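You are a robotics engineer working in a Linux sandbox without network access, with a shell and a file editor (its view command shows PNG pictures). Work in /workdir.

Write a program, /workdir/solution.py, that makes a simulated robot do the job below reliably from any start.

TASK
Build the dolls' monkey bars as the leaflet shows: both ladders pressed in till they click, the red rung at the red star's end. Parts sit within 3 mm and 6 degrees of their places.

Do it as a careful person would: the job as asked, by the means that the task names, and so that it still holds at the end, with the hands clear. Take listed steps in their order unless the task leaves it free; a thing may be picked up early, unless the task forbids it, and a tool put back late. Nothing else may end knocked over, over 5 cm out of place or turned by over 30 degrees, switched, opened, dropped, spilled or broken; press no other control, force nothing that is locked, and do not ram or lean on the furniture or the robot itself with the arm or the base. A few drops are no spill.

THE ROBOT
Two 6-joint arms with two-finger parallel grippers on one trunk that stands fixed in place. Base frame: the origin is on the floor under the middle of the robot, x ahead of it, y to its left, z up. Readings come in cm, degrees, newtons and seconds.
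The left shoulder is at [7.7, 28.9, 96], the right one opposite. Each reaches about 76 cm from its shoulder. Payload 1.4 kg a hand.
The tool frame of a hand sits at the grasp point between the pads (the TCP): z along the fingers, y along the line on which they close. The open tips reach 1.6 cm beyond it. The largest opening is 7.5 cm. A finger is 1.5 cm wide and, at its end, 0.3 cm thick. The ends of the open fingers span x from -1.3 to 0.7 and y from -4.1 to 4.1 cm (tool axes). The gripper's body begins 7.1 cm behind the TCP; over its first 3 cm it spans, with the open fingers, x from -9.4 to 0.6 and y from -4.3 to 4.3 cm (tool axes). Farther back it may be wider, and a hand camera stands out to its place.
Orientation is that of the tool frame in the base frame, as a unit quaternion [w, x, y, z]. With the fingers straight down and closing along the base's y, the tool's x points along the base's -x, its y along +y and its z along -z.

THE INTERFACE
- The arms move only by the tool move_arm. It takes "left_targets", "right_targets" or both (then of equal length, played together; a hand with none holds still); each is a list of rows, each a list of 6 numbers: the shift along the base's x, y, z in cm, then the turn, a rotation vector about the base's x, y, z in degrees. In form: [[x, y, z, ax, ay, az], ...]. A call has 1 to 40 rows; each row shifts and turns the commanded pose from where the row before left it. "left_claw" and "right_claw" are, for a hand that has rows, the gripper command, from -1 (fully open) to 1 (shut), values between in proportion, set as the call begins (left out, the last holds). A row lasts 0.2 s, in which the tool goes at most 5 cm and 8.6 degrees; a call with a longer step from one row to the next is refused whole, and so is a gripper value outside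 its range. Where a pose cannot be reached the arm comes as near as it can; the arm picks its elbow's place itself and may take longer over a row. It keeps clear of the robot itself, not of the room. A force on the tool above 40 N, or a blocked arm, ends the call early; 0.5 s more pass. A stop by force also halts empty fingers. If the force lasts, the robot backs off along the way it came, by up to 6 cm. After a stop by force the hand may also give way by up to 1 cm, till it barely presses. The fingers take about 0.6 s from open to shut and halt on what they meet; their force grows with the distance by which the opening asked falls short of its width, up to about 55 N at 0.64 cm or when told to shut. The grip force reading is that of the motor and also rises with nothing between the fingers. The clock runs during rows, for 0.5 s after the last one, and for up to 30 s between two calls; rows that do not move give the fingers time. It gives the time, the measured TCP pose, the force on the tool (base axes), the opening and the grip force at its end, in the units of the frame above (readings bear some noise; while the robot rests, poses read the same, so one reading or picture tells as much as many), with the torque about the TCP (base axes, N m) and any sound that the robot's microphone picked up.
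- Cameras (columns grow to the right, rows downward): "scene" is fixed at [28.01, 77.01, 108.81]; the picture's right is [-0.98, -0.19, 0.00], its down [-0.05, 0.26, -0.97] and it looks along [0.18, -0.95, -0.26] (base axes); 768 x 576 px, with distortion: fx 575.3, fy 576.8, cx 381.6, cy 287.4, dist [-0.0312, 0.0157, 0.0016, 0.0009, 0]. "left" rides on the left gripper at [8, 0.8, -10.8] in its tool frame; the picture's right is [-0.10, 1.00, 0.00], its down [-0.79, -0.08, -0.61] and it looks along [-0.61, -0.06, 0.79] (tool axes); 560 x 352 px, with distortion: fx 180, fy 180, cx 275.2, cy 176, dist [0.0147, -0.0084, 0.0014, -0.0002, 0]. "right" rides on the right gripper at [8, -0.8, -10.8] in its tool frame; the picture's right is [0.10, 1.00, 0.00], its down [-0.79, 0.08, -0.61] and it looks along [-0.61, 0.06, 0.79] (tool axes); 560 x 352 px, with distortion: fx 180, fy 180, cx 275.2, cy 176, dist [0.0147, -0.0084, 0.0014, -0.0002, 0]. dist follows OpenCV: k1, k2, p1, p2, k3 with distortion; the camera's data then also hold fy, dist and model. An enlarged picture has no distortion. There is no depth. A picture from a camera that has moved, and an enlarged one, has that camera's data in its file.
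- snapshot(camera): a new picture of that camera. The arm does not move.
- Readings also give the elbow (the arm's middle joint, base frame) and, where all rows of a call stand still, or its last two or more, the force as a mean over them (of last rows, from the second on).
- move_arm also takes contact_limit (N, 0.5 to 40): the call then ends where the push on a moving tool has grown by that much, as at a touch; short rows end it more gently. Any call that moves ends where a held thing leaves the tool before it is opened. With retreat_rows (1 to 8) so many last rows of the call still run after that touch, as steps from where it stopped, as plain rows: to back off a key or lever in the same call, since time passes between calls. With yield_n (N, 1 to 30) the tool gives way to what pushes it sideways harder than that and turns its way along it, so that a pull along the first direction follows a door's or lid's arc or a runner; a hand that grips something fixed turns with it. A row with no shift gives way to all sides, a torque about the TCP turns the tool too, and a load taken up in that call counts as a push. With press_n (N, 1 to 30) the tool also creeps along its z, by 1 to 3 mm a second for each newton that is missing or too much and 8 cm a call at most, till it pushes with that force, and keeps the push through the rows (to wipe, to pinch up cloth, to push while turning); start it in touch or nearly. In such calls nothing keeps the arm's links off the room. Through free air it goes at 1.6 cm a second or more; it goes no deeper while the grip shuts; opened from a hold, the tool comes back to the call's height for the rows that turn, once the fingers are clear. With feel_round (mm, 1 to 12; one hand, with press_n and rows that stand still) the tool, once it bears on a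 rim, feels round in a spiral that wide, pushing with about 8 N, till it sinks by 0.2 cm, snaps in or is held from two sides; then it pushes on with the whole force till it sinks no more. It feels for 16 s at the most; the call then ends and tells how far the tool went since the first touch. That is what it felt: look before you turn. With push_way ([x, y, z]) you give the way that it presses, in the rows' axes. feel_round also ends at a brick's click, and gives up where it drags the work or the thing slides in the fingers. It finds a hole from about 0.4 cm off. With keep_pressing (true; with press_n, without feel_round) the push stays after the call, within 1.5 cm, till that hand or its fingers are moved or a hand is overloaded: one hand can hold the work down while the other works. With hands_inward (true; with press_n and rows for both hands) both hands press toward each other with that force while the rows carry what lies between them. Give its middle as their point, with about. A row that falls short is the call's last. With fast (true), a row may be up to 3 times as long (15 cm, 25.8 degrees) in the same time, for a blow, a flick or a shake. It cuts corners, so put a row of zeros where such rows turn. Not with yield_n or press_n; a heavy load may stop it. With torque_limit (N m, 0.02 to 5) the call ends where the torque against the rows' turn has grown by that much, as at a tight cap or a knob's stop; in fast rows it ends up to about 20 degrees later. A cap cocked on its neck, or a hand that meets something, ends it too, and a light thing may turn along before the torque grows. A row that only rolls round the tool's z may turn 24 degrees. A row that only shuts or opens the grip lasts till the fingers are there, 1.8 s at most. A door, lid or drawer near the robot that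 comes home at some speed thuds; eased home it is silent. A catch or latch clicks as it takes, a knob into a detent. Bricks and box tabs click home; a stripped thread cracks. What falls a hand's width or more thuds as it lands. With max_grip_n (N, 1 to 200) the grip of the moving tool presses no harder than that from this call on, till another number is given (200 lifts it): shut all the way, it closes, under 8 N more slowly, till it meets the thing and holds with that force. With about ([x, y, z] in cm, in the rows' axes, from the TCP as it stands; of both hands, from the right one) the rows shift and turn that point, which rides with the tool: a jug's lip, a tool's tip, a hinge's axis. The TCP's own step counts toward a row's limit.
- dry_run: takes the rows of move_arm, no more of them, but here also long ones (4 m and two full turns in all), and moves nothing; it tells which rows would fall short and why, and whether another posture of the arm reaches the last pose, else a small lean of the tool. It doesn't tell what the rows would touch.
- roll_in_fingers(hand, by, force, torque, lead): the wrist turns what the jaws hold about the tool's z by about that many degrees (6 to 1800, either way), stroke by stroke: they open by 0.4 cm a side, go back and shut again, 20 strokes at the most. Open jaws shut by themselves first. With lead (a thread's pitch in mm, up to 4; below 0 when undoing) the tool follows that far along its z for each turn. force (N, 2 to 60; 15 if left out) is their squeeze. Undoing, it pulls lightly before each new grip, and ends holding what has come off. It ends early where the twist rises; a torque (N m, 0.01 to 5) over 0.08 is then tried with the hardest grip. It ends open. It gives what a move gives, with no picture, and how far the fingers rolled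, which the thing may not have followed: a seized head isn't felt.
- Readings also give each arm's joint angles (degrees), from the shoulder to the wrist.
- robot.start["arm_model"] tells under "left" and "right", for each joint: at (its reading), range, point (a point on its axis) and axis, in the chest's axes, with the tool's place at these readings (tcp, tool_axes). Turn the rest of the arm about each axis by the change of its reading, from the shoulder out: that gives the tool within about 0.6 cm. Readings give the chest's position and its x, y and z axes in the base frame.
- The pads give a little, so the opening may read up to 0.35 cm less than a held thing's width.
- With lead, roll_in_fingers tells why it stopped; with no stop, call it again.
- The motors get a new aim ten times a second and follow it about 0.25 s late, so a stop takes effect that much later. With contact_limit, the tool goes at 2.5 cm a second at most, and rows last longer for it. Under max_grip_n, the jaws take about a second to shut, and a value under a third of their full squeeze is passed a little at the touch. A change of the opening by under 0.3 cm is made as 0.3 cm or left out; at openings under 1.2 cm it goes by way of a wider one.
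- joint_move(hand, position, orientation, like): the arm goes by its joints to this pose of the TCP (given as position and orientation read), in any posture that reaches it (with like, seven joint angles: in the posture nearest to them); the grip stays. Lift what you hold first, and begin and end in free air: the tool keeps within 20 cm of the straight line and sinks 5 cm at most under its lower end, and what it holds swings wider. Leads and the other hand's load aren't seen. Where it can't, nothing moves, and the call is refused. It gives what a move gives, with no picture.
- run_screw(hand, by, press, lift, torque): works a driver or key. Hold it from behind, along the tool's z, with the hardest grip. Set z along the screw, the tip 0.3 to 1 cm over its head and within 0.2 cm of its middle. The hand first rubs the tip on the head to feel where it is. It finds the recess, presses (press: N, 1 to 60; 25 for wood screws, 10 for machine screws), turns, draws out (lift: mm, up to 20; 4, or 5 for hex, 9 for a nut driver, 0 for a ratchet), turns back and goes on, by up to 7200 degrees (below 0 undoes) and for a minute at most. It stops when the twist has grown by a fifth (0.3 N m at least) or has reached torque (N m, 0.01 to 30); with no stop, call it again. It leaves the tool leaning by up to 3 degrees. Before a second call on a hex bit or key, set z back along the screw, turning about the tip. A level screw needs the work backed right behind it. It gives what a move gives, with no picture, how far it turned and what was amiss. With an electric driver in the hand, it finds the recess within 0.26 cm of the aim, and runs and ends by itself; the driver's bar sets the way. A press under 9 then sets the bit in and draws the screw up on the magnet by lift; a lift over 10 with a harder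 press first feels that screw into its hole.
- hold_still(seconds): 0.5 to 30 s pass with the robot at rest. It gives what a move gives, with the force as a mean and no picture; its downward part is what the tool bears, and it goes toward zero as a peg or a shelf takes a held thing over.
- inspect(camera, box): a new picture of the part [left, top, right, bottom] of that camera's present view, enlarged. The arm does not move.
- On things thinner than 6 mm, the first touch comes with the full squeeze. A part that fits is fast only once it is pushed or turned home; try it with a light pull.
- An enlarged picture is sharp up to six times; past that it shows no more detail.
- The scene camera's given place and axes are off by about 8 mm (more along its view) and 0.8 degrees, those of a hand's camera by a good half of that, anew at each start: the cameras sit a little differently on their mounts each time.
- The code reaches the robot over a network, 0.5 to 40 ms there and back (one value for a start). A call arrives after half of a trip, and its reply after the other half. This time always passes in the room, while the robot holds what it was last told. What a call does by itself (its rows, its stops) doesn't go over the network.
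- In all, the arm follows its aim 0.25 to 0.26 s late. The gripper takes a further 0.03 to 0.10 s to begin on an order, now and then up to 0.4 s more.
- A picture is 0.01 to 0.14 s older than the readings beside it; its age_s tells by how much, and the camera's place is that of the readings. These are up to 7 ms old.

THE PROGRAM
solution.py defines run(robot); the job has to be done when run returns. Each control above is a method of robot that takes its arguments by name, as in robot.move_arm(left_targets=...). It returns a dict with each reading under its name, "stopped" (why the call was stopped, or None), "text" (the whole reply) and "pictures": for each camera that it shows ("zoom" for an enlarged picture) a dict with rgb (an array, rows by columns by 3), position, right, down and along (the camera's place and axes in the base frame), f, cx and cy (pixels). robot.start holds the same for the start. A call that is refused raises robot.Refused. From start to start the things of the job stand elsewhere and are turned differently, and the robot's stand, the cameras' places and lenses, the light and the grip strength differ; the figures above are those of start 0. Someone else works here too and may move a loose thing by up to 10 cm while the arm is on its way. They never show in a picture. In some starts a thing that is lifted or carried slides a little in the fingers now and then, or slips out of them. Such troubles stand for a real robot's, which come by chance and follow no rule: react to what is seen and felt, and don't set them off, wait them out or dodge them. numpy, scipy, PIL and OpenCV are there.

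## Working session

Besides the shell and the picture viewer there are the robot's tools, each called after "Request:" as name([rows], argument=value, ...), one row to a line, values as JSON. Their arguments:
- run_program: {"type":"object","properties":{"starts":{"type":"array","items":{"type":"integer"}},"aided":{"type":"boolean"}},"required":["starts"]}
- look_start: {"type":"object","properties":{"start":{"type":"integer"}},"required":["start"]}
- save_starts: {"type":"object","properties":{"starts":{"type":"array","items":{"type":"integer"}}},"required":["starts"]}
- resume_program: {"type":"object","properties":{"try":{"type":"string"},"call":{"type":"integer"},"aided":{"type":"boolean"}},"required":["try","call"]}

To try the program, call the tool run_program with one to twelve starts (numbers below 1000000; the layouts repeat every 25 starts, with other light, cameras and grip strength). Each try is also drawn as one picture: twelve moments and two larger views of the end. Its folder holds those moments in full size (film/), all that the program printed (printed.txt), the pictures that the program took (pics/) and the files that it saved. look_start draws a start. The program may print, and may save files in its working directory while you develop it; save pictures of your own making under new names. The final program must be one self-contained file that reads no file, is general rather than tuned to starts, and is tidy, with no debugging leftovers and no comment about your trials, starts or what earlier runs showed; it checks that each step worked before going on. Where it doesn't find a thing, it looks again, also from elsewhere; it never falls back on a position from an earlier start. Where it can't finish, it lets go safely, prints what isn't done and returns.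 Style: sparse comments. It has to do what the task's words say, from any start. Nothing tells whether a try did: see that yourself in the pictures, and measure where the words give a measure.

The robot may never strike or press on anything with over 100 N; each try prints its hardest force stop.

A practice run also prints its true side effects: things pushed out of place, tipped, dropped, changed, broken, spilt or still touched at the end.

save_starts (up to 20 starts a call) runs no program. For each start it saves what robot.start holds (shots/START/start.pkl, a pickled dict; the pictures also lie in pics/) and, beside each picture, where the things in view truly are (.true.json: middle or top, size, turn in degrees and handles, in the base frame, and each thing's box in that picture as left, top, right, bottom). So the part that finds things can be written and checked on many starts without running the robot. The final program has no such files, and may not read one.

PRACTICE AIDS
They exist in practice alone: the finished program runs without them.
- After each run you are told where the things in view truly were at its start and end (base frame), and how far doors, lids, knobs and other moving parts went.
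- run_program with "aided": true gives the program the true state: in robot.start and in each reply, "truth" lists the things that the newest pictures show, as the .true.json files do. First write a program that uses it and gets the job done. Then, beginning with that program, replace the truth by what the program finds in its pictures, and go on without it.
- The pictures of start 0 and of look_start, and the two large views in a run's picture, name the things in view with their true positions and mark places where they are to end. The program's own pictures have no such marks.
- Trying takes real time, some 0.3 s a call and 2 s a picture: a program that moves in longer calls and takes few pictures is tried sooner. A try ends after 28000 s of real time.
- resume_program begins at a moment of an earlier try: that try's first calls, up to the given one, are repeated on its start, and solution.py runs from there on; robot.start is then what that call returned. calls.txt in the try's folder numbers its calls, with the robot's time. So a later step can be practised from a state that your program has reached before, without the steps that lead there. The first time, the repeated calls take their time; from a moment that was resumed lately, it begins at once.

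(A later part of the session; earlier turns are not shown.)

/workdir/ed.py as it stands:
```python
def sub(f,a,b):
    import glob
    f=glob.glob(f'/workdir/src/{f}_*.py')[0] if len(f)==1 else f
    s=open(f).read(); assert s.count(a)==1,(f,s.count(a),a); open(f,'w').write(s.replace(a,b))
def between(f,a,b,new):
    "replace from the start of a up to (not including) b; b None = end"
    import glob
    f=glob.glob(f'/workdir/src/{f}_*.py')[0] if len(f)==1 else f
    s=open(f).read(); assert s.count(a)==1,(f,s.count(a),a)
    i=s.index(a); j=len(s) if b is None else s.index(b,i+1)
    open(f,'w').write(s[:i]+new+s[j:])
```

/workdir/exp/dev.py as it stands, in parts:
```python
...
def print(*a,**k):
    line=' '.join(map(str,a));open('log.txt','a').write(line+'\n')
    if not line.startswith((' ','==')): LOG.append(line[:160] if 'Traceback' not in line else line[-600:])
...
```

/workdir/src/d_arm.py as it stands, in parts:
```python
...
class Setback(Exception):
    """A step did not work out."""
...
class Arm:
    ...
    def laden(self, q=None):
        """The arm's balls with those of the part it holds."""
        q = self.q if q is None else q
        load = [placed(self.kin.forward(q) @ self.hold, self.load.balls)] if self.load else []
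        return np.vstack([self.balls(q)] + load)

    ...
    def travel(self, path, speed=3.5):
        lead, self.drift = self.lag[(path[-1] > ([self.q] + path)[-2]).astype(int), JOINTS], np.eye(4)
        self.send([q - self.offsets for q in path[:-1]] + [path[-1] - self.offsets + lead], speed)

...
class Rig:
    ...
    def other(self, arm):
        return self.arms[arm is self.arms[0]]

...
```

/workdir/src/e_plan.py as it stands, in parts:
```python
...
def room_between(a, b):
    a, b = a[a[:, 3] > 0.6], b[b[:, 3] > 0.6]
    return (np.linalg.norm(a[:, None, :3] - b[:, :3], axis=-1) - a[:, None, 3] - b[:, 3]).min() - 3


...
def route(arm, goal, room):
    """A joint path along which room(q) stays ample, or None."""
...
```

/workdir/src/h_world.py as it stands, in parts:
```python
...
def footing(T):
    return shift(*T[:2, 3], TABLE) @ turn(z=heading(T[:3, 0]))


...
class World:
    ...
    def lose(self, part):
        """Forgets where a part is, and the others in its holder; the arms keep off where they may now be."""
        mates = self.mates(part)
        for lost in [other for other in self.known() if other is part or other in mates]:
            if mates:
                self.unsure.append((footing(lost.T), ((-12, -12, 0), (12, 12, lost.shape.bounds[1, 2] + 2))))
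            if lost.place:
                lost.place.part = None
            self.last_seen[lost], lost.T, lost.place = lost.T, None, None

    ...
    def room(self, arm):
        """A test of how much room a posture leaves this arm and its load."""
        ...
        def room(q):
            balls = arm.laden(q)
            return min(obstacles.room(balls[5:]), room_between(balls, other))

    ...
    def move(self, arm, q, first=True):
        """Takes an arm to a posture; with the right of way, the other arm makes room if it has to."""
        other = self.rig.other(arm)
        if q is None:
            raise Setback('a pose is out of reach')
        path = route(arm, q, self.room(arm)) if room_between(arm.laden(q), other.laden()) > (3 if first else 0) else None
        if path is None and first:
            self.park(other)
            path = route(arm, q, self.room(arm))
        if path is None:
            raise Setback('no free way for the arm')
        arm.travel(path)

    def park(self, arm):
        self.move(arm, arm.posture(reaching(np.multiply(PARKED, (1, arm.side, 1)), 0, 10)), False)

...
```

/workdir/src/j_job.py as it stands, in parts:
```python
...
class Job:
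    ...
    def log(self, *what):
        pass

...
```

Request:
run_program(starts=[56,64,65,66,67,68,69,70])

```text
start 56: the program ran to its end; ended at 177 s after 153 calls; force stops 0; side effects: none; picture: runs/030_start56/film.png
truly, at the start (base frame, cm): notched rail middle [68.2, 28.2, 74.9], turned -116.0 degrees; notched rail middle [28.7, 10.0, 74.9], turned 85.0 degrees; red rung middle [43.7, -22.0, 75.6], turned -85.0 degrees; orange rung middle [42.6, -9.0, 75.6], turned -85.0 degrees; yellow rung middle [44.1, -26.6, 75.6], turned -85.0 degrees; green rung middle [43.0, -13.4, 75.6], turned -85.0 degrees; blue rung middle [43.4, -17.8, 75.6], turned -85.0 degrees; end ladder middle [47.0, 26.7, 82.6], turned -79.0 degrees; end ladder middle [48.4, 20.0, 82.6], turned -79.0 degrees; ladder holder middle [47.7, 23.3, 74.9], turned -79.0 degrees; rung holder middle [43.4, -17.7, 75.0], turned -85.0 degrees
truly, at the end (base frame, cm): notched rail middle [68.2, 28.2, 74.9], turned -116.0 degrees; notched rail middle [28.7, 10.0, 74.9], turned 85.0 degrees; red rung middle [43.7, -22.0, 75.6], turned -85.0 degrees; orange rung middle [42.6, -9.0, 75.6], turned -85.0 degrees; yellow rung middle [44.1, -26.6, 75.6], turned -85.0 degrees; green rung middle [43.0, -13.4, 75.6], turned -85.0 degrees; blue rung middle [43.4, -17.8, 75.6], turned -85.0 degrees; end ladder middle [47.0, 26.6, 82.6], turned -79.0 degrees; end ladder middle [56.8, -10.2, 83.2], turned -90.0 degrees; ladder holder middle [47.7, 23.3, 74.9], turned -79.0 degrees; tower roof middle [50.3, 53.5, 76.9], turned -93.0 degrees; rung holder middle [43.4, -17.7, 75.0], turned -85.0 degrees; tower post middle [62.0, 50.0, 79.2], turned -90.0 degrees; tower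 post middle [62.0, 56.0, 79.2], turned -90.0 degrees
SHOVE 1 3.5 185 1
ladder: the ladder is no longer where it was
ladder: no free way for the arm
ladder: no free way for the arm
ladder: no free way for the arm
ladder: no free way for the arm
ladder: no free way for the arm
ladder: no free way for the arm
ladder: no free way for the arm
the right arm is not parked: no free way for the arm
Not done: ladder, rail, rail, red rung, orange rung, yellow rung, green rung, blue rung
time 192

start 64: the program ran to its end; ended at 596 s after 559 calls; force stops 0; side effects: none; picture: runs/030_start64/film.png
truly, at the start (base frame, cm): notched rail middle [31.4, 3.5, 74.9], turned -9.0 degrees; notched rail middle [40.3, -11.8, 74.9], turned 97.0 degrees; red rung middle [57.2, -31.5, 75.6], turned -91.0 degrees; orange rung middle [57.5, -18.4, 75.6], turned -91.0 degrees; yellow rung middle [57.1, -36.0, 75.6], turned -91.0 degrees; green rung middle [57.4, -22.8, 75.6], turned -91.0 degrees; blue rung middle [57.3, -27.2, 75.6], turned -91.0 degrees; end ladder middle [51.1, 29.8, 82.6], turned -84.0 degrees; end ladder middle [51.8, 23.0, 82.6], turned -84.0 degrees; ladder holder middle [51.4, 26.4, 74.9], turned -84.0 degrees
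truly, at the end (base frame, cm): notched rail middle [59.9, -0.1, 90.1], turned -90.0 degrees; notched rail middle [53.8, 0.0, 90.1], turned 90.0 degrees; red rung middle [56.9, 6.8, 90.4], turned -90.0 degrees; orange rung middle [56.9, 3.3, 90.4], turned -90.0 degrees; yellow rung middle [56.9, 0.0, 90.4], turned -90.0 degrees; green rung middle [56.9, -3.5, 90.4], turned -91.0 degrees; blue rung middle [56.7, -6.9, 90.4], turned -91.0 degrees; end ladder middle [56.8, 10.2, 83.2], turned -90.0 degrees; end ladder middle [56.8, -10.2, 83.2], turned -90.0 degrees; ladder holder middle [51.3, 26.4, 74.9], turned -84.0 degrees; tower roof middle [50.3, 53.5, 76.9], turned -93.0 degrees; rung holder middle [57.3, -27.4, 75.0], turned -91.0 degrees; tower post middle [62.0, 50.0, 79.2], turned -90.0 degrees
SHOVE 0 3.4 1 19
ladder: the ladder is no longer where it was
SHOVE 7 4.2 224 5
green rung: the green rung is no longer where it was
Done.
time 636

start 65: the program ran to its end; ended at 584 s after 570 calls; force stops 0; side effects: none; picture: runs/030_start65/film.png
truly, at the start (base frame, cm): notched rail middle [38.1, 17.0, 74.9], turned -131.0 degrees; notched rail middle [37.8, -5.0, 74.9], turned -75.0 degrees; red rung middle [51.5, -34.9, 75.6], turned -109.0 degrees; orange rung middle [55.7, -22.5, 75.6], turned -109.0 degrees; yellow rung middle [50.0, -39.2, 75.6], turned -109.0 degrees; green rung middle [54.3, -26.7, 75.6], turned -109.0 degrees; blue rung middle [52.8, -30.9, 75.6], turned -109.0 degrees; end ladder middle [60.3, 27.1, 82.6], turned -81.0 degrees; end ladder middle [61.3, 20.4, 82.6], turned -81.0 degrees; tower roof middle [50.3, 53.5, 76.9], turned -93.0 degrees; tower post middle [62.0, 50.0, 79.2], turned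 -90.0 degrees; tower post middle [62.0, 56.0, 79.2], turned -90.0 degrees; ladder holder middle [60.8, 23.7, 74.9], turned -81.0 degrees; rung holder middle [52.9, -30.8, 75.0], turned -109.0 degrees; tower post middle [67.6, 50.0, 79.2], turned -90.0 degrees; post holder middle [64.8, 53.0, 74.8], turned -90.0 degrees
truly, at the end (base frame, cm): notched rail middle [53.8, 0.0, 90.1], turned -90.0 degrees; notched rail middle [59.8, 0.0, 90.1], turned -90.0 degrees; red rung middle [56.9, 6.8, 90.4], turned -90.0 degrees; orange rung middle [56.8, 3.4, 90.4], turned -90.0 degrees; yellow rung middle [56.9, 0.1, 90.4], turned -90.0 degrees; green rung middle [56.9, -3.3, 90.4], turned -90.0 degrees; blue rung middle [56.8, -6.8, 90.4], turned -90.0 degrees; end ladder middle [56.8, 10.2, 83.2], turned -90.0 degrees; end ladder middle [56.8, -10.2, 83.2], turned -90.0 degrees; tower roof middle [50.3, 53.5, 76.9], turned -93.0 degrees; rung holder middle [52.8, -30.9, 75.0], turned -109.0 degrees; tower post middle [62.0, 50.0, 79.2], turned -90.0 degrees; ladder holder middle [60.7, 23.7, 74.9], turned -81.0 degrees
rail: the rail is no longer where it was
SHOVE 6 3.8 118 11
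yellow rung: the yellow rung is no longer where it was
Done.
time 613

start 66: the program ran to its end; ended at 691 s after 624 calls; force stops 0; side effects: none; picture: runs/030_start66/film.png
truly, at the start (base frame, cm): notched rail middle [44.8, 4.9, 74.9], turned -152.0 degrees; notched rail middle [68.8, -6.7, 74.9], turned -91.0 degrees; red rung middle [51.8, -23.2, 75.6], turned -85.0 degrees; orange rung middle [50.7, -10.2, 75.6], turned -85.0 degrees; yellow rung middle [52.2, -27.7, 75.6], turned -85.0 degrees; green rung middle [51.1, -14.6, 75.6], turned -85.0 degrees; blue rung middle [51.4, -19.0, 75.6], turned -85.0 degrees; end ladder middle [53.3, 25.4, 82.6], turned -118.0 degrees; end ladder middle [50.1, 19.4, 82.6], turned -118.0 degrees; ladder holder middle [51.7, 22.4, 74.9], turned -118.0 degrees; rung holder middle [51.4, -18.9, 75.0], turned -85.0 degrees
truly, at the end (base frame, cm): notched rail middle [58.8, 0.0, 90.1], turned -90.0 degrees; notched rail middle [64.8, -0.1, 90.1], turned -90.0 degrees; red rung middle [61.8, 6.8, 90.4], turned -91.0 degrees; orange rung middle [61.9, 3.4, 90.4], turned -91.0 degrees; yellow rung middle [61.7, 0.0, 90.4], turned -91.0 degrees; green rung middle [61.8, -3.4, 90.4], turned -91.0 degrees; blue rung middle [61.8, -6.9, 90.4], turned -91.0 degrees; end ladder middle [61.8, -10.2, 83.2], turned -90.0 degrees; end ladder middle [61.8, 10.2, 83.2], turned -90.0 degrees; rung holder middle [51.4, -18.5, 75.0], turned -85.0 degrees; ladder holder middle [51.7, 22.4, 74.9], turned -118.0 degrees; tower roof middle [55.3, 53.5, 76.9], turned -93.0 degrees
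SHOVE 8 2.6 232 6
blue rung: the blue rung is no longer where it was
Done.
time 696

start 67: the program ran to its end; ended at 660 s after 669 calls; force stops 0; side effects: none; picture: runs/030_start67/film.png
truly, at the start (base frame, cm): notched rail middle [30.3, 4.1, 74.9], turned -124.0 degrees; notched rail middle [63.9, -10.0, 74.9], turned -100.0 degrees; red rung middle [48.0, -35.9, 75.6], turned -102.0 degrees; orange rung middle [50.8, -23.1, 75.6], turned -102.0 degrees; yellow rung middle [47.0, -40.3, 75.6], turned -102.0 degrees; green rung middle [49.8, -27.4, 75.6], turned -102.0 degrees; blue rung middle [48.9, -31.7, 75.6], turned -102.0 degrees; end ladder middle [62.7, 31.1, 82.6], turned -76.0 degrees; end ladder middle [64.3, 24.5, 82.6], turned -76.0 degrees; rung holder middle [48.9, -31.6, 75.0], turned -102.0 degrees
truly, at the end (base frame, cm): notched rail middle [53.8, 0.0, 90.1], turned -90.0 degrees; notched rail middle [59.8, 0.0, 90.1], turned -90.0 degrees; red rung middle [56.7, 6.8, 90.4], turned -90.0 degrees; orange rung middle [57.0, 3.4, 90.4], turned -90.0 degrees; yellow rung middle [57.0, 0.0, 90.4], turned -91.0 degrees; green rung middle [57.0, -3.4, 90.4], turned -91.0 degrees; blue rung middle [56.9, -6.8, 90.4], turned -91.0 degrees; end ladder middle [56.8, 10.2, 83.2], turned -90.0 degrees; end ladder middle [56.8, -10.2, 83.2], turned -90.0 degrees; rung holder middle [48.9, -31.8, 75.0], turned -102.0 degrees; tower roof middle [50.3, 53.5, 76.9], turned -93.0 degrees; tower post middle [62.0, 50.0, 79.2], turned -90.0 degrees
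SHOVE 0 3.4 232 3
ladder: the ladder is no longer where it was
rail: the rail is no longer where it was
SHOVE 7 8.8 133 10
green rung: the green rung is no longer where it was
Done.
time 675

start 68: the program ran to its end; ended at 564 s after 537 calls; force stops 0; side effects: none; picture: runs/030_start68/film.png
truly, at the start (base frame, cm): notched rail middle [38.1, -3.1, 74.9], turned 46.0 degrees; notched rail middle [32.4, 16.8, 74.9], turned -53.0 degrees; red rung middle [42.8, -31.6, 75.6], turned -128.0 degrees; orange rung middle [50.9, -21.4, 75.6], turned -128.0 degrees; yellow rung middle [40.0, -35.2, 75.6], turned -128.0 degrees; green rung middle [48.2, -24.8, 75.6], turned -128.0 degrees; blue rung middle [45.4, -28.3, 75.6], turned -128.0 degrees; end ladder middle [57.5, 30.3, 82.6], turned -118.0 degrees; end ladder middle [54.3, 24.2, 82.6], turned -118.0 degrees; rung holder middle [45.5, -28.2, 75.0], turned -128.0 degrees; ladder holder middle [55.9, 27.2, 74.9], turned -118.0 degrees
truly, at the end (base frame, cm): notched rail middle [59.9, 0.0, 90.1], turned 90.0 degrees; notched rail middle [53.9, 0.1, 90.1], turned -90.0 degrees; red rung middle [57.0, 6.8, 90.4], turned -91.0 degrees; orange rung middle [56.8, 3.4, 90.4], turned -91.0 degrees; yellow rung middle [56.9, 0.1, 90.4], turned -91.0 degrees; green rung middle [56.9, -3.3, 90.4], turned -91.0 degrees; blue rung middle [56.9, -6.8, 90.4], turned -91.0 degrees; end ladder middle [56.8, -10.2, 83.2], turned -90.0 degrees; end ladder middle [56.8, 10.2, 83.2], turned -90.0 degrees; rung holder middle [45.7, -28.0, 75.0], turned -128.0 degrees; tower roof middle [50.3, 53.5, 76.9], turned -93.0 degrees; ladder holder middle [55.9, 27.3, 74.9], turned -118.0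 degrees; tower post middle [62.0, 50.0, 79.2], turned -90.0 degrees
SHOVE 1 2.2 268 19
ladder: the ladder is no longer where it was
SHOVE 7 8.5 318 -3
green rung: the green rung is no longer where it was
Done.
time 588

start 69: the program ran to its end; ended at 577 s after 550 calls; force stops 0; side effects: none; picture: runs/030_start69/film.png
truly, at the start (base frame, cm): notched rail middle [37.3, 2.8, 74.9], turned -101.0 degrees; notched rail middle [39.5, -25.2, 74.9], turned -121.0 degrees; red rung middle [56.2, -41.5, 75.6], turned -86.0 degrees; orange rung middle [55.3, -28.5, 75.6], turned -86.0 degrees; yellow rung middle [56.5, -46.0, 75.6], turned -86.0 degrees; green rung middle [55.6, -32.8, 75.6], turned -86.0 degrees; blue rung middle [55.9, -37.2, 75.6], turned -86.0 degrees; end ladder middle [56.2, 13.5, 82.6], turned -88.0 degrees; end ladder middle [56.5, 6.7, 82.6], turned -88.0 degrees; tower roof middle [50.3, 43.5, 76.9], turned -93.0 degrees; tower post middle [62.0, 40.0, 79.2], turned -90.0 degrees; tower post middle [62.0, 46.0, 79.2], turned -90.0 degrees; post holder middle [64.8, 43.0, 74.8], turned -90.0 degrees; tower post middle [67.6, 40.0, 79.2], turned -90.0 degrees; tower deck middle [44.8, 70.0, 74.4], turned -88.0 degrees; tower post middle [67.6, 46.0, 79.2], turned -90.0 degrees
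truly, at the end (base frame, cm): notched rail middle [59.8, -10.0, 90.1], turned -90.0 degrees; notched rail middle [53.8, -10.1, 90.1], turned -90.0 degrees; red rung middle [56.8, -3.3, 90.4], turned -89.0 degrees; orange rung middle [56.9, -6.7, 90.4], turned -89.0 degrees; yellow rung middle [56.9, -10.1, 90.4], turned -90.0 degrees; green rung middle [56.9, -13.5, 90.4], turned -90.0 degrees; blue rung middle [56.8, -16.9, 90.4], turned -89.0 degrees; end ladder middle [56.8, -20.2, 83.2], turned -90.0 degrees; end ladder middle [56.8, 0.2, 83.2], turned -90.0 degrees; tower roof middle [50.3, 43.5, 76.9], turned -93.0 degrees; rung holder middle [55.9, -37.2, 75.0], turned -86.0 degrees; tower post middle [62.0, 40.0, 79.2], turned -90.0 degrees; tower post middle [62.0, 46.0, 79.2], turned -90.0 degrees
SHOVE 8 4.7 248 4
blue rung: the blue rung is no longer where it was
Done.
time 602

start 70: the program ran to its end; ended at 519 s after 522 calls; force stops 0; side effects: none; picture: runs/030_start70/film.png
truly, at the start (base frame, cm): notched rail middle [38.7, 16.4, 74.9], turned -52.0 degrees; notched rail middle [36.3, -9.6, 74.9], turned -29.0 degrees; red rung middle [52.9, -32.3, 75.6], turned -118.0 degrees; orange rung middle [59.0, -20.8, 75.6], turned -118.0 degrees; yellow rung middle [50.8, -36.3, 75.6], turned -118.0 degrees; green rung middle [56.9, -24.7, 75.6], turned -118.0 degrees; blue rung middle [54.9, -28.6, 75.6], turned -118.0 degrees; end ladder middle [55.7, 33.1, 82.6], turned -83.0 degrees; end ladder middle [56.4, 26.4, 82.6], turned -83.0 degrees; rung holder middle [54.9, -28.5, 75.0], turned -118.0 degrees; tower roof middle [50.3, 53.5, 76.9], turned -93.0 degrees; ladder holder middle [56.0, 29.7, 74.9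], turned -83.0 degrees; tower post middle [62.0, 50.0, 79.2], turned -90.0 degrees; tower post middle [62.0, 56.0, 79.2], turned -90.0 degrees; tower post middle [67.6, 50.0, 79.2], turned -90.0 degrees; post holder middle [64.8, 53.0, 74.8], turned -90.0 degrees
truly, at the end (base frame, cm): notched rail middle [59.8, -0.1, 90.1], turned -90.0 degrees; notched rail middle [53.8, -0.1, 90.1], turned 90.0 degrees; red rung middle [56.8, 6.7, 90.4], turned -90.0 degrees; orange rung middle [56.8, 3.3, 90.4], turned -90.0 degrees; yellow rung middle [56.8, -0.1, 90.4], turned -91.0 degrees; green rung middle [56.8, -3.5, 90.4], turned -90.0 degrees; blue rung middle [56.8, -6.8, 90.4], turned -90.0 degrees; end ladder middle [56.8, 10.2, 83.2], turned -90.0 degrees; end ladder middle [56.8, -10.2, 83.2], turned -90.0 degrees; tower roof middle [50.3, 53.5, 76.9], turned -93.0 degrees; ladder holder middle [56.0, 29.7, 74.9], turned -83.0 degrees; rung holder middle [54.9, -28.6, 75.0], turned -118.0 degrees; tower post middle [62.0, 50.0, 79.2], turned -90.0 degrees
SHOVE 1 5.9 147 18
ladder: the ladder is no longer where it was
SHOVE 5 7.0 216 -10
orange rung: the orange rung is no longer where it was
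Done.
time 562
```

```bash
cd /workdir && cat src/e_plan.py src/d_arm.py; tail -25 runs/030_start56/log.txt | cut -c1-200
```

```text
# ---------------------------------------------------------------- keeping clear

class Obstacles:
    """Oriented boxes, each given as a pose with low and high corners."""

    def __init__(self, boxes):
        self.R = np.hstack([T[:3, :3] for T, _ in boxes])
        self.centres = np.array([T[:3, 3] @ T[:3, :3] + np.mean(box, 0) for T, box in boxes])
        self.halves = np.array([np.ptp(box, axis=0) / 2 for _, box in boxes])

    def room(self, balls):
        """The least distance that the balls keep, beyond the room they need."""
        d = np.abs((balls[:, :3] @ self.R).reshape(len(balls), -1, 3) - self.centres) - self.halves
        distance = np.linalg.norm(np.maximum(d, 0), axis=-1) + np.minimum(d.max(-1), 0)
        return (distance.min(1) - balls[:, 3] - balls[:, 4]).min()


def room_between(a, b):
    a, b = a[a[:, 3] > 0.6], b[b[:, 3] > 0.6]
    return (np.linalg.norm(a[:, None, :3] - b[:, :3], axis=-1) - a[:, None, 3] - b[:, 3]).min() - 3


def hidden(eye, points, balls):
    sight = points - eye
    along = np.clip((balls[:, :3] - eye) @ sight.T / np.sum(sight ** 2, 1), 0, 1)
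    miss = np.linalg.norm(eye + along[..., None] * sight - balls[:, None, :3], axis=-1)
    return (miss < balls[:, 3:4] + 0.3).any(0)


def visible(arm, q, points, balls, opening=None):
    """Which points the arm's camera has in its picture from posture q, past its own hand and these balls."""
    camera = arm.kin.forward(q) @ arm.mount
    c = apply(inv(camera), points)
    framed = (np.abs(c[:, 0]) < 1.4 * c[:, 2]) & (np.abs(c[:, 1]) < 0.9 * c[:, 2])
    return framed & ~hidden(camera[:3, 3], points, np.vstack([arm.balls(q, opening)[:-6], balls]))


def route(arm, goal, room):
    """A joint path along which room(q) stays ample, or None."""
    start, rng = arm.q, np.random.default_rng(0)
    ends = (room(start), room(goal))
    length = np.array([1, 0.9, 0.7, 0.45, 0.35, 0.25])

    def needed(q):
        return min(1.5, *(r - 0.3 + 0.15 * np.linalg.norm((q - e) * length) for r, e in zip(ends, (start, goal))))

    def free(a, b):
        between = np.linspace(a, b, int(np.linalg.norm((b - a) * length) / 1.5) + 2)[1:-1]
        return all(room(q) > needed(q) for q in rng.permutation(between))

    if free(start, goal):
        return [goal]
    nodes = [start, goal]
    for end, up, back in itertools.product((start, goal), (0, 4, 9, 15, 22), (0, 6, 14)):
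        T = arm.kin.forward(end)
        nodes.append(arm.posture(moved(T, up * EZ - back * unit((T[:3, 3] - arm.kin.root[:3, 3]) * [1, 1, 0]))))
    nodes = [q for q in nodes if q is not None]
    for _ in range(80):
        a, b = rng.choice(nodes, 2)
        nodes.append(a + (b - a) * rng.random() + rng.normal(size=6) * 12)
    nodes = nodes[:2] + [q for q in nodes[2:] if arm.slack(q) > 4 and room(q) > needed(q)]
    queue, done = [(0.0, 0.0, [0])], set()
    while queue:
        _, cost, path = heapq.heappop(queue)
        if path[-1] in done or len(path) > 1 and not free(nodes[path[-2]], nodes[path[-1]]):
            continue
        if path[-1] == 1:
            return [nodes[k] for k in path[1:]]
        done.add(path[-1])
        for k in set(range(len(nodes))) - done:
            total = cost + 5 + np.linalg.norm((nodes[k] - nodes[path[-1]]) * length)
            heapq.heappush(queue, (total + np.linalg.norm((goal - nodes[k]) * length), total, path + [k]))
    return None


# ---------------------------------------------------------------- the robot

FRICTION = np.array([0.32, 0.75, 0.4, 0.35, 0.25, 0.28])
SLIP = np.array([0.06, 0.2, 0.15, 0.2, 0.2, 0.2])
STIFFNESS = np.radians([75, 75, 80, 16, 10, 10])
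BACKLASH = np.array([0.13, 0, 0, 0, 0.04, 0])
JOINTS = np.arange(6)
FULL_OPENING = 7.5
CAMERA_PLAY = play(0.25, 0.35)
PALM = np.array([(x, y, -8.6, 1.6, 0.5) for x in np.linspace(-8.2, -0.6, 5) for y in (-3.1, 0, 3.1)])
BALL = np.vstack([OCTANT * signs for signs in itertools.product((-1, 1), repeat=3)])


class Setback(Exception):
    """A step did not work out."""


def camera_pose(picture):
    axes = np.column_stack([picture['right'], picture['down'], picture['along']])
    return pose(picture['position'], Rotation.from_matrix(axes).as_matrix())


def placed(T, balls):
    return np.column_stack([apply(T, balls[:, :3]), balls[:, 3:]])


@functools.lru_cache(maxsize=None)
def hand_balls(opening):
    """The hand as balls in the tool frame: centre, radius and the room each needs; the camera's come last."""
    balls = []
    for z in (1.43, 1.0, 0.5, 0, -0.6, -1.3, -2.2, -3.3, -4.6, -6):
        front, back, inner, outer = (np.interp(-z, -FINGER[:, 0], FINGER[:, k]) for k in range(1, 5))
        r = (outer - inner) / 2
        for x in np.linspace(back + r, front - r, 3 if z > -1 else 4):
            balls += [(x, s * (opening / 2 + inner + r), z, r, 0.1 - 0.08 * min(z, 0)) for s in (-1, 1)]
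    balls += list(PALM) + [(-4.4, 0, z, 3.1, 1) for z in (-11, -14, -17)]
    balls += [(x, 0, -12, 0.9, 0.6) for x in (0, 2, 4, 6)] + [(9, y, -11.7, 1.8, 0.6) for y in (-0.8, 0.8)]
    return np.array(balls)


UPPER_ARM_BALLS = np.array([(0, 0, z, 4.5, 2) for z in np.linspace(0, UPPER_ARM, 5)])
FOREARM_BALLS = np.array([(-6 * min(z / 6, 1), 0, z, 4.2, 2) for z in np.linspace(4, FOREARM[1], 5)])
WRIST_BALLS = np.array([(-4, 0, 3, 3.6, 1.2), (-6.5, 0, WRIST, 3.6, 1.2)])


class Arm:
    """One arm, steered in joint space. Its true joints are the motors' readings plus calibrated offsets."""

    def __init__(self, rig, hand):
        start = rig.robot.start
        self.rig, self.hand, self.side = rig, hand, 1 if hand == 'left' else -1
        model = start['arm_model'][hand]
        foot = np.round(start['chest position'], 1) + [*model['point'][0][:2], 0]
        self.kin = self.drive = Kinematics(pose(foot))
        self.sense = np.sign(model['axis'][0][2])
        self.offsets, self.lag = np.zeros(6), np.array([-FRICTION, FRICTION])
        self.motors = self.command = None
        self.read(start)
        self.lens = start['pictures'][hand]
        self.mount = inv(self.T) @ camera_pose(self.lens)
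        self.load = self.hold = self.grasp = None
        self.drift = np.eye(4)

    def read(self, reply):
        def value(name):
            return np.array(reply[f'{self.hand}_{name}'])

        rough = (value('joint angles')[[0, 1, 3, 4, 5, 6]] - [0, 0, 0, 0, 90, 0]) * self.sense ** np.array([1, 0, 0, 0, 1, 1])
        tool = pose(value('position'), Rotation.from_quat(np.roll(value('orientation'), -1)).as_matrix())
        weights = 1 / np.repeat([0.01, 0.04], 3)
        A = np.vstack([self.drive.jacobian(rough) * weights[:, None], np.eye(6) / 0.03])
        b = np.r_[gap(self.drive.forward(rough), tool) * weights, np.zeros(6)]
        self.encoders = rough + np.linalg.lstsq(A, b, rcond=None)[0]
        if self.motors is None:
            self.motors = self.command = self.encoders
        pulled = np.where(np.abs(self.command - self.encoders) > 0.1, np.sign(self.command - self.encoders), 0)
        self.motors = np.clip(self.motors - 1e3 * pulled, self.encoders - BACKLASH, self.encoders + BACKLASH)
        self.opening, self.force = float(value('gripper_width')), value('wrist_force')

    @property
    def q(self):
        return self.motors + self.offsets

    @property
    def T(self):
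        return self.kin.forward(self.q)

    def posture(self, T, margin=4.0):
        q = self.kin.inverse(T)
        return q if q is not None and self.slack(q) > margin else None

    def slack(self, q):
        """How far the nearest joint is from its end."""
        return min((q - self.offsets - JOINT_LOW).min(), (JOINT_HIGH - q + self.offsets).min())

    def balls(self, q=None, opening=None):
        shoulder, elbow, pitch, _, tool = self.kin.frames(self.q if q is None else q)
        hand = hand_balls(round(self.opening if opening is None else opening, 1))
        return np.vstack([placed(shoulder, UPPER_ARM_BALLS), placed(elbow, FOREARM_BALLS), placed(pitch, WRIST_BALLS),
                          placed(tool, hand)])

    def laden(self, q=None):
        """The arm's balls with those of the part it holds."""
        q = self.q if q is None else q
        load = [placed(self.kin.forward(q) @ self.hold, self.load.balls)] if self.load else []
        return np.vstack([self.balls(q)] + load)

    def squared_hold(self):
        """The held part's pose in the hand, turned to lie flat on the pads."""
        return pose(R=rot(np.degrees(np.cross(self.hold[:3, :3] @ self.grasp.T[:3, 1], EY)))) @ self.hold

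    def empty(self):
        return self.opening < self.grasp.width - 0.5

    def pieces(self, own_camera):
        """Convex pieces of the arm that hide things from a camera."""
        hand = finger_pieces(self.opening, ((0, 3), (2, 4), (3, 5))) + [block((-9.6, 1), (-4.7, 4.7), (-10.5, -6.7), 0.1)]
        big = [b for b in self.balls()[:-6 if own_camera else None] if b[3] > 1.7]
        return [apply(self.T, p) for p in hand] + [b[:3] + b[3] * BALL for b in big]

    def send(self, commands, speed=3.5, **options):
        """Plays a path of motor commands as rows that start and end gently."""
        dense = [self.command]
        for command in commands:
            dense += list(np.linspace(dense[-1], command, int(np.abs(command - dense[-1]).max() / 2) + 2)[1:])
        poses = [self.drive.forward(q) for q in dense]
        steps = [max(np.array(apart(a, b)) / [speed, 2 * speed]) + 1e-9 for a, b in zip(poses, poses[1:])]
        way = np.r_[0, np.cumsum(steps)]
        count = math.ceil(way[-1]) + (2 if way[-1] > 0.7 else 0)
        pace = np.minimum(1, np.minimum(np.arange(count) + 1, count - np.arange(count)) * 0.35)
        marks = np.r_[0, np.cumsum(pace)] / pace.sum() * way[-1]
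        stations = np.column_stack([np.interp(marks, way, joint) for joint in np.transpose(dense)])
        poses = [self.drive.forward(q) for q in stations]
        rows = [gap(a, b).tolist() for a, b in zip(poses, poses[1:])] + [[0.0] * 6]
        self.command = commands[-1]
        for first in range(0, len(rows), 40):
            stopped = self.rig.move(**{self.hand + '_targets': rows[first:first + 40]}, **options)
            if stopped:
                self.command = self.encoders
                raise Setback(stopped)

    def travel(self, path, speed=3.5):
        lead, self.drift = self.lag[(path[-1] > ([self.q] + path)[-2]).astype(int), JOINTS], np.eye(4)
        self.send([q - self.offsets for q in path[:-1]] + [path[-1] - self.offsets + lead], speed)

    def follow(self, path, speed=1.5, least=SLIP * 0.7):
        """Goes through nearby postures, aiming beyond them by what friction is expected to take."""
        before, last = self.motors, path[-1] - self.q
        way, moving = (last > 0).astype(int), np.abs(last) > least
        self.send([np.where(moving, q - self.offsets + self.lag[way, JOINTS], self.command) for q in path], speed)
        stuck = np.abs(self.motors - before) < SLIP / 2
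        change = 0.6 * (self.command - self.motors - self.lag[way, JOINTS]) + stuck * np.sign(last) * (SLIP + BACKLASH) / 2
        self.lag[way, JOINTS] += moving * change
        self.lag = np.clip(self.lag, [-2 * FRICTION - 0.3, -FRICTION / 2], [FRICTION / 2, 2 * FRICTION + 0.3])

    def line(self, T, speed=1.5):
        start, way = self.T, gap(self.T, T)
        count = math.ceil(max(np.linalg.norm(way[:3]), np.linalg.norm(way[3:]) / 3, 0.1))
        path = [self.q] + [self.posture(moved(start, way * (k + 1) / count), 1.0) for k in range(count)]
        if any(q is None for q in path):
            raise Setback('a straight move is out of reach')
        self.follow(path, speed)

    def settle(self, T, points, leeway, tries=6):
        """Nudges single joints till the tool's points are within leeway (sideways, in height, in turn) of pose T."""
        for left in range(tries, -1, -1):
            now = self.T
            weights = np.vstack([lever(now[:3, :3] @ p) / np.array(leeway)[[0, 0, 1], None] for p in points]
                                + [np.eye(6)[3:] / leeway[2]])
            error = weights @ gap(now, T)
            if np.abs(error).max() < 1 or not left:
                return np.abs(error).max()
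            self.follow([self.q + best_nudge(weights @ self.kin.jacobian(self.q), error)], least=0)

    def push(self, T, point, force):
        """Loads the joints' springs so that a point of the tool, held at pose T, bears on its work with this force."""
        q = self.kin.inverse(T)
        torque = np.degrees(lever(T[:3, :3] @ point) @ self.kin.jacobian(q)).T @ force / 100
        self.send([q - self.offsets + torque / STIFFNESS + FRICTION * np.tanh(torque / 0.2)], 1.5)

    def grip(self, opening):
        self.send([self.command], **{self.hand + '_claw': 1 - 2 * opening / FULL_OPENING})

    def camera(self):
        return Body(None, self.T @ self.mount, CAMERA_PLAY)

    def picture(self, camera, points=None, margin=1.0):
        """An undistorted view, enlarged to these points."""
        size = np.array(self.lens['rgb'].shape[1::-1])
        low, high = np.zeros(2), size
        if points is not None:
            c = apply(inv(camera.T), points)
            depth = np.maximum(c[:, 2:], 2)
            uv = c[:, :2] / depth * self.lens['f'] + [self.lens['cx'], self.lens['cy']]
            rim = margin * self.lens['f'] / depth
            low, high = np.clip((uv - rim).min(0), 0, size), np.clip((uv + rim).max(0), 0, size)
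            half = size / 2 * max(((high - low) / size).max(), 1 / 6)
            middle = np.clip((low + high) / 2, half, size - half)
            low, high = middle - half, middle + half
        reply = self.rig.robot.inspect(camera=self.hand, box=[int(round(v)) for v in (*low, *high)])
        self.rig.listen(reply)
        view = View(reply['pictures']['zoom'], camera)
        view.hide([p for arm in self.rig.arms for p in arm.pieces(arm is self)])
        return view

    def looking(self, eye, target, roll=0.0):
        """Tool pose that puts the camera at eye, with the target in the free part of its picture."""
        sight = np.asarray(target, float) - eye
        R = reaching((0, 0, 0), heading(sight), angle(sight, -EZ) - 19)[:3, :3]
        R = rot(unit(sight) * roll) @ R
        return pose(eye - R @ self.mount[:3, 3], R)


def best_nudge(A, error):
    """The joint steps that best take up an error, given that each joint that moves also slips at random."""
    scatter, options = (np.linalg.norm(A, axis=0) * SLIP) ** 2, []
    for used in list(itertools.product((0, 1), repeat=6))[1:]:
        B = A * used
        step = np.linalg.solve(B.T @ B + 0.3 * np.eye(6), B.T @ error)
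        options.append((np.sum((error - B @ step) ** 2) + scatter @ used + 0.3 * step @ step, tuple(step)))
    return np.array(min(options)[1])


class Rig:
    def __init__(self, robot):
        self.robot, self.clicked = robot, False
        self.arms = [Arm(self, hand) for hand in HANDS]

    def other(self, arm):
        return self.arms[arm is self.arms[0]]

    def move(self, **rows):
        try:
            reply = self.robot.move_arm(**rows)
        except self.robot.Refused as refusal:
            return str(refusal)
        for arm in self.arms:
            arm.read(reply)
        self.listen(reply)
        return reply['stopped']

    def listen(self, reply):
        self.clicked |= any(word in str(reply.get('heard')) for word in ('snap', 'click'))
   down 0.5 [ 0.07 -0.01  0.33  0.2  -0.27 -0.05] [-1.  -0.2  1.2]
   down 0.0 [ 0.05  0.05  0.1   0.08 -0.15 -0.03] [-2.1 -0.7  1.6]
   push 2 [-0.09 -0.01 -0.03  0.05 -0.1  -0.01] [-2.1 -0.6  4. ] False
   push 3.5 [-0.09 -0.01 -0.08  0.07 -0.14 -0.02] [-1.3 -0.8  6. ] False
   push 5.5 [-0.11  0.03 -0.17 -0.   -0.05  0.24] [-2.7  0.1  8.3] False
   push 8 [-0.18  0.01 -0.3   0.15 -0.13  0.22] [-3.2 -2.3 10.2] False
   push 11 [-0.21 -0.02 -0.41  0.01 -0.06  0.25] [-4.8 -1.5 12.6] False
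   push 14 [-0.3  -0.08 -0.63 -0.08  0.03  0.25] [-4.8 -1.1 16.5] False
   push 17 [-0.36 -0.07 -0.77  0.11 -0.22  0.36] [-5.5 -2.1 19.3] False
   !! 144 ['heard: snap']
   push 20 [-0.39 -0.13 -1.01  0.11 -0.21  0.33] [-4.6 -1.9 22. ] True
SHOVE 1 3.5 185 1
== t164 c148 ladder right cost 0.7 [-0.8   0.   10.47] lean 77 w 1.2 spin 0 from [42.22 26.13 82.63] 
  8 sight ladder s0.98/250 d [ 3.6   0.34  0.02  0.29 -0.24 -0.66] cams 0.98/250/0.0
ladder: the ladder is no longer where it was
ladder: no free way for the arm
ladder: no free way for the arm
ladder: no free way for the arm
ladder: no free way for the arm
ladder: no free way for the arm
ladder: no free way for the arm
ladder: no free way for the arm
the right arm is not parked: no free way for the arm
Not done: ladder, rail, rail, red rung, orange rung, yellow rung, green rung, blue rung
time 192
```

```bash
cd /workdir && cat > e3.py <<'E'
from ed import *
sub('h',"""        if path is None:
            raise Setback('no free way for the arm')
        arm.travel(path)
""","""        while path is None and self.unsure and self.unsure[0][1][1, 0] > 4:
            self.unsure = [(T, box * (0.75, 0.75, 1)) for T, box in self.unsure]
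            path = route(arm, q, self.room(arm))
        if path is None:
            raise Setback('no free way for the arm')
        arm.travel(path)
""")
sub('h',"""                self.unsure.append((footing(lost.T), ((-12, -12, 0), (12, 12, lost.shape.bounds[1, 2] + 2))))
""","""                self.unsure.append((footing(lost.T), np.array([(-12, -12, 0), (12, 12, lost.shape.bounds[1, 2] + 2)])))
""")
E
PYTHONPATH=. python3 e3.py; grep -n "path = route(arm, q, self.room(arm)) if" -B6 -A14 src/h_world.py
```

```text
117-
118-    def move(self, arm, q, first=True):
119-        """Takes an arm to a posture; with the right of way, the other arm makes room if it has to."""
120-        other = self.rig.other(arm)
121-        if q is None:
122-            raise Setback('a pose is out of reach')
123:        path = route(arm, q, self.room(arm)) if room_between(arm.laden(q), other.laden()) > (3 if first else 0) else None
124-        if path is None and first:
125-            self.park(other)
126-            path = route(arm, q, self.room(arm))
127-        while path is None and self.unsure and self.unsure[0][1][1, 0] > 4:
128-            self.unsure = [(T, box * (0.75, 0.75, 1)) for T, box in self.unsure]
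129-            path = route(arm, q, self.room(arm))
130-        if path is None:
131-            raise Setback('no free way for the arm')
132-        arm.travel(path)
133-
134-    def park(self, arm):
135-        self.move(arm, arm.posture(reaching(np.multiply(PARKED, (1, arm.side, 1)), 0, 10)), False)
136-
137-    def glimpse(self, arm, T, shots, glimpses):
```

```bash
cd /workdir && cat > e4.py <<'E'
from ed import *
between('h',"        path = route(arm, q, self.room(arm)) if room_between","        if path is None:\n            raise Setback('no free","""        free = room_between(arm.laden(q), other.laden()) > (3 if first else 0)
        path = route(arm, q, self.room(arm)) if free else None
        if path is None and first:
            self.park(other)
            path = route(arm, q, self.room(arm))
        while path is None and (first or free) and any(box[1, 0] > 4 for _, box in self.unsure):
            self.unsure = [(T, box * (0.75, 0.75, 1)) for T, box in self.unsure]
            path = route(arm, q, self.room(arm))
""")
E
PYTHONPATH=. python3 e4.py; sed -n 118,136p src/h_world.py; grep -l "left the tool" runs/*/log.txt | tr '\n' ' '; echo; python3 - <<'E'
import glob,re,numpy as np
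for f in sorted(glob.glob('runs/02[2-7]*/log.txt')+glob.glob('runs/030*/log.txt')):
    for l in open(f):
        m=re.match(r'\s+(\d+) aim (.*?) s(\S+) d \[(.*?)\]',l)
        if m:
            d=np.array(m[4].split(),float)
            if np.linalg.norm(d[:3])>.45 or np.linalg.norm(d[3:])>5: print(f[5:-8],m[1],m[2],m[3],d)
E
```

```text
    def move(self, arm, q, first=True):
        """Takes an arm to a posture; with the right of way, the other arm makes room if it has to."""
        other = self.rig.other(arm)
        if q is None:
            raise Setback('a pose is out of reach')
        free = room_between(arm.laden(q), other.laden()) > (3 if first else 0)
        path = route(arm, q, self.room(arm)) if free else None
        if path is None and first:
            self.park(other)
            path = route(arm, q, self.room(arm))
        while path is None and (first or free) and any(box[1, 0] > 4 for _, box in self.unsure):
            self.unsure = [(T, box * (0.75, 0.75, 1)) for T, box in self.unsure]
            path = route(arm, q, self.room(arm))
        if path is None:
            raise Setback('no free way for the arm')
        arm.travel(path)

    def park(self, arm):
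        self.move(arm, arm.posture(reaching(np.multiply(PARKED, (1, arm.side, 1)), 0, 10)), False)

022_start23 34 ladder 0.92/572 [-0.43 -0.04  0.74  0.44 -6.45 -0.18]
022_start6 5 ladder 0.94/528 [0.01 0.06 0.68 0.52 1.3  0.05]
022_start6 16 ladder 0.91/384 [ 0.19 -0.07  0.46  0.74  2.19 -0.43]
022_start6 32 ladder 0.85/801 [-0.09  0.4  -0.24 -7.73 -1.46 -2.05]
022_start6 43 ladder 0.82/858 [ 0.1  -0.41  0.31  7.95  0.94  2.11]
023_start22 18 rail 0.92/1240 [-0.23 -0.2   0.31  8.27 -5.15  5.14]
023_start23 5 ladder 0.87/490 [ 0.01  0.04 -0.94 -0.18  0.52 -0.09]
023_start23 12 ladder 0.92/694 [ 0.16 -0.02  0.54 -0.29  2.95  0.02]
024_start0 5 ladder 0.88/593 [ 0.01 -0.04  0.45 -0.27  0.01 -0.33]
024_start13 5 ladder 0.96/552 [-0.03 -0.07  0.63  0.33  0.09  0.11]
024_start18 5 ladder 0.85/475 [ 0.1  -0.07 -0.49  0.09  2.85 -0.7 ]
024_start9 5 ladder 0.79/556 [-0.01 -0.03  0.58 -0.08  1.17 -0.12]
024_start9 11 ladder 0.89/464 [-0.12  0.    0.44 -0.07 -1.33 -0.09]
025_start30 5 ladder 0.86/420 [-0.25  0.07  0.37 -0.42 -2.57 -0.04]
025_start30 13 ladder 0.92/502 [-0.1  -0.18  1.09 -0.34  0.41 -0.75]
025_start37 5 ladder 0.92/564 [-0.02  0.01 -0.62 -0.46  0.07 -0.11]
025_start42 10 ladder 0.90/521 [-0.19 -0.06  0.75 -0.01 -1.71  0.04]
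027_start51 12 ladder 0.92/442 [ 0.04  0.19 -0.89 -0.55 -1.31  0.17]
027_start52 10 ladder 0.94/768 [ 0.16  0.01  0.43 -0.4   1.59  0.18]
027_start53 25 rail 0.58/1043 [ 0.13  0.   -0.07  0.6  21.67  0.49]
027_start53 29 rail 0.94/1254 [  0.     0.06  -0.13  -0.14 -18.93  -0.15]
027_start54 5 ladder 0.92/504 [-0.07 -0.04  0.48  0.05  0.02 -0.06]
```

```bash
cd /workdir && cp -r src src_before_clean && cat src/a_kin.py && grep -n "print(\|self.log\|self.note\|before\b\|self.views\|first" src/*.py
```

```text
"""Builds the dolls' monkey bars: two ladders, two rails and five rungs."""
import collections
import copy
import functools
import heapq
import itertools
import math

import cv2
import numpy as np
from scipy import ndimage
from scipy.optimize import least_squares
from scipy.spatial.transform import Rotation

EX, EY, EZ = np.eye(3)
HANDS = ('left', 'right')


# ---------------------------------------------------------------- geometry (cm, degrees)

def unit(v):
    return v / (np.linalg.norm(v, axis=-1, keepdims=True) + 1e-12)


def rot(vector):
    return cv2.Rodrigues(np.radians(np.asarray(vector, float)))[0]


def rotvec(R):
    axis = np.array([R[2, 1] - R[1, 2], R[0, 2] - R[2, 0], R[1, 0] - R[0, 1]]) / 2
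    sine, cosine = np.linalg.norm(axis), (np.trace(R[:3, :3]) - 1) / 2
    if cosine < -0.99:
        return Rotation.from_matrix(R[:3, :3]).as_rotvec(degrees=True)
    return axis * math.degrees(math.atan2(sine, cosine)) / max(sine, 1e-12)


def pose(p=(0, 0, 0), R=None):
    T = np.eye(4)
    T[:3, 3] = p
    if R is not None:
        T[:3, :3] = R
    return T


def turn(x=0.0, y=0.0, z=0.0):
    return pose(R=rot([x, y, z]))


def shift(x=0.0, y=0.0, z=0.0):
    return pose((x, y, z))


def inv(T):
    return pose(-T[:3, :3].T @ T[:3, 3], T[:3, :3].T)


def apply(T, points):
    return np.asarray(points) @ T[:3, :3].T + T[:3, 3]


def gap(A, B):
    """Shift and turn, in the common frame, that take pose A to pose B."""
    return np.r_[B[:3, 3] - A[:3, 3], rotvec(B[:3, :3] @ A[:3, :3].T)]


def moved(T, step):
    return pose(T[:3, 3] + step[:3], rot(step[3:]) @ T[:3, :3] if len(step) > 3 else T[:3, :3])


def raised(T, height):
    return shift(z=height) @ T


def lever(arm):
    """Maps a body's shift and turn to the shift of a point that lies this far from its origin."""
    return np.hstack([np.eye(3), np.radians(np.cross(np.eye(3), arm)).T])


def apart(A, B):
    d = gap(A, B)
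    return np.linalg.norm(d[:3]), np.linalg.norm(d[3:])


def angle(a, b):
    return math.degrees(math.acos(np.clip(unit(a) @ unit(b), -1, 1)))


def heading(v):
    return math.degrees(math.atan2(v[1], v[0]))


def ramp(x, low, high):
    return np.clip((x - low) / (high - low), 0, 1)


def reaching(p, bearing=0.0, lean=0.0):
    """Tool pose with the fingers leaning from straight down toward a bearing."""
    return pose(p, rot([0, 0, bearing]) @ rot([0, 180 - lean, 0]))


# ---------------------------------------------------------------- the arms

UPPER_ARM, FOREARM, WRIST, HAND_LENGTH, TCP_OFFSET = 26.4, (-6.0, 24.5), 7.4, 16.63, 4.4
FOREARM_LENGTH = math.hypot(*FOREARM)
JOINT_LOW = np.array([-148, -88, 16, -88, -88, -118.0])
JOINT_HIGH = np.array([173, 118, 175, 88, 88, 118.0])


class Kinematics:
    """Joints: swing, shoulder, elbow, wrist pitch, wrist yaw (0 straight), roll; right-handed for both arms."""

    def __init__(self, root):
        self.root, self.back = root, inv(root)

    def frames(self, q):
        shoulder = self.root @ turn(z=q[0]) @ shift(x=2) @ turn(y=q[1])
        elbow = shoulder @ shift(z=UPPER_ARM) @ turn(y=q[2])
        pitch = elbow @ shift(FOREARM[0], 0, FOREARM[1]) @ turn(y=q[3])
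        yaw = pitch @ shift(z=WRIST) @ turn(x=q[4])
        return shoulder, elbow, pitch, yaw, yaw @ turn(z=q[5]) @ shift(TCP_OFFSET, 0, HAND_LENGTH)

    def forward(self, q):
        return self.frames(q)[-1]

    def jacobian(self, q):
        """The tool's shift and turn for one degree of each joint."""
        shoulder, elbow, pitch, yaw, tool = self.frames(q)
        axes = np.array([self.root[:3, 2], shoulder[:3, 1], elbow[:3, 1], pitch[:3, 1], yaw[:3, 0], yaw[:3, 2]])
        places = np.array([F[:3, 3] for F in (self.root, shoulder, elbow, pitch, yaw, yaw)])
        return np.hstack([np.radians(np.cross(axes, tool[:3, 3] - places)), axes]).T

    def inverse(self, T):
        """Joints for a tool pose, whatever their ranges, or None where the arm is too short."""
        T = self.back @ T
        x, z = T[:3, 0], T[:3, 2]
        p = T[:3, 3] - HAND_LENGTH * z - TCP_OFFSET * x
        swing = math.atan2(p[1], p[0])
        c, s = math.cos(swing), math.sin(swing)
        out, side = z[0] * c + z[1] * s, z[1] * c - z[0] * s
        pitch = math.atan2(out, z[2]) % (2 * math.pi)
        r = math.hypot(p[0], p[1]) - 2 - WRIST * math.sin(pitch)
        h = p[2] - WRIST * math.cos(pitch)
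        bend = (r * r + h * h - UPPER_ARM ** 2 - FOREARM_LENGTH ** 2) / (2 * UPPER_ARM * FOREARM_LENGTH)
        if abs(bend) >= 1:
            return None
        bend = math.acos(bend)
        shoulder = math.atan2(r, h) - math.atan2(FOREARM_LENGTH * math.sin(bend),
                                                 UPPER_ARM + FOREARM_LENGTH * math.cos(bend))
        elbow = bend - math.atan2(*FOREARM)
        axis = np.array([math.cos(pitch) * c, math.cos(pitch) * s, -math.sin(pitch)])
        roll = math.atan2(-axis @ T[:3, 1], axis @ x)
        return np.degrees([swing, shoulder, elbow, pitch - shoulder - elbow, -math.asin(min(max(side, -1), 1)), roll])
src/c_see.py:148:        before, here, after = slope[:, 2:-4], slope[:, 3:-3], slope[:, 4:-2]
src/c_see.py:149:        valid = (here > before) & (here >= after) & view.within(line[:, 3:-3])
src/c_see.py:151:        offsets = steps[3:-3] + 0.5 * (before - after) / np.minimum(before - 2 * here + after, -1e-9)
src/c_see.py:215:    """Fits with ever wider reach till the first body and the cameras agree well with the pictures; keeps the best."""
src/d_arm.py:138:        for first in range(0, len(rows), 40):
src/d_arm.py:139:            stopped = self.rig.move(**{self.hand + '_targets': rows[first:first + 40]}, **options)
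src/d_arm.py:150:        before, last = self.motors, path[-1] - self.q
src/d_arm.py:153:        stuck = np.abs(self.motors - before) < SLIP / 2
src/f_find.py:199:    first = arm.kin.forward(motors) @ arm.mount @ seen
src/f_find.py:200:    x = least_squares(misfit, np.r_[first[:2, 3], heading(first[:3, 0]), np.zeros(36)], ftol=1e-4).x
src/g_parts.py:13:    Fingers that might drag a mounted part up with them first leave it by a sidestep. With a skew they come down
src/g_parts.py:51:    Each kind gives: rests, groups of attitudes in which it may lie; keys, the points that go in first; entry, how far
src/h_world.py:118:    def move(self, arm, q, first=True):
src/h_world.py:123:        free = room_between(arm.laden(q), other.laden()) > (3 if first else 0)
src/h_world.py:125:        if path is None and first:
src/h_world.py:128:        while path is None and (first or free) and any(box[1, 0] > 4 for _, box in self.unsure):
src/h_world.py:191:        """The leaflet stands behind the base and all that lies before it, and leaves room for what lies beside it."""
src/h_world.py:194:        before = np.abs(corners[:, 1] + 8) < 24
src/h_world.py:195:        front = max(corners[before, 0].max() + 1.5, self.leaflet[0][0, 3] if self.leaflet else 0)
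src/h_world.py:196:        beside = corners[~before & (corners[:, 0] > front - 4), 1]
src/h_world.py:227:            first = body.merit()
src/h_world.py:230:            print('   try', shape.colour, T[:3, 3], round(first, 2), '->', body.T[:3, 3], round(heading(body.T[:3, 0])), round(angle(body.T[:3, 2], EZ)), len(close), round(body.share, 2), body.count, round(body.merit(), 2))
src/h_world.py:280:        self.note_leaflet()
src/h_world.py:318:        before = {body: body.T for body in bodies}
src/h_world.py:328:            body.T = body.T if body.seen(0.55) else before[body]
src/h_world.py:333:        self.views = views
src/h_world.py:335:            print('   hue', round(part.hue), round(hue_of(part.T, views)))
src/j_job.py:31:                print(f'{place.name if place else "looking"}: {setback}')
src/j_job.py:49:        self.note(transfer)
src/j_job.py:71:        """The next transfer, or None. A rail behind the base is fetched before the build shuts it in."""
src/j_job.py:86:        self.log('sight', arm, part, gap(expected, part.T))
src/j_job.py:93:        """Looks at a part from a distance and aslant, then brings the open fingers before it."""
src/j_job.py:114:            print('   reach', apply(inv(tool) @ arm.T, FINGERTIPS.mean(0)) - EZ)
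src/j_job.py:123:        print('   closed', arm.opening, gap(tool, arm.T))
src/j_job.py:132:        before = arm.hold
src/j_job.py:134:        self.log('lifted', arm, part, gap(before, arm.hold))
src/j_job.py:141:        goal, before = place.pose(), arm.hold
src/j_job.py:144:        self.log('aim', arm, part, gap(before, arm.hold), place)
src/j_job.py:160:                print('   settle', arm.settle(raised(above, NEAR), keys, (part.leeway, 0.15, 1.0)))
src/j_job.py:171:            print('   down', round(height, 2), gap(tool, arm.T), arm.force)
src/j_job.py:190:            print('   push', force, gap(tool, arm.T), arm.force, self.rig.clicked)
src/j_job.py:247:        self.log('check', arm, part, part.misfit(place.pose()).ravel(), place)
src/j_job.py:268:        self.log('set down', arm, part, [])
src/j_job.py:307:                print(f'the {arm.hand} arm is not parked: {setback}')
src/j_job.py:309:        print('Not done: ' + ', '.join(missing or ['everything']) if missing or not self.world.places else 'Done.')
```

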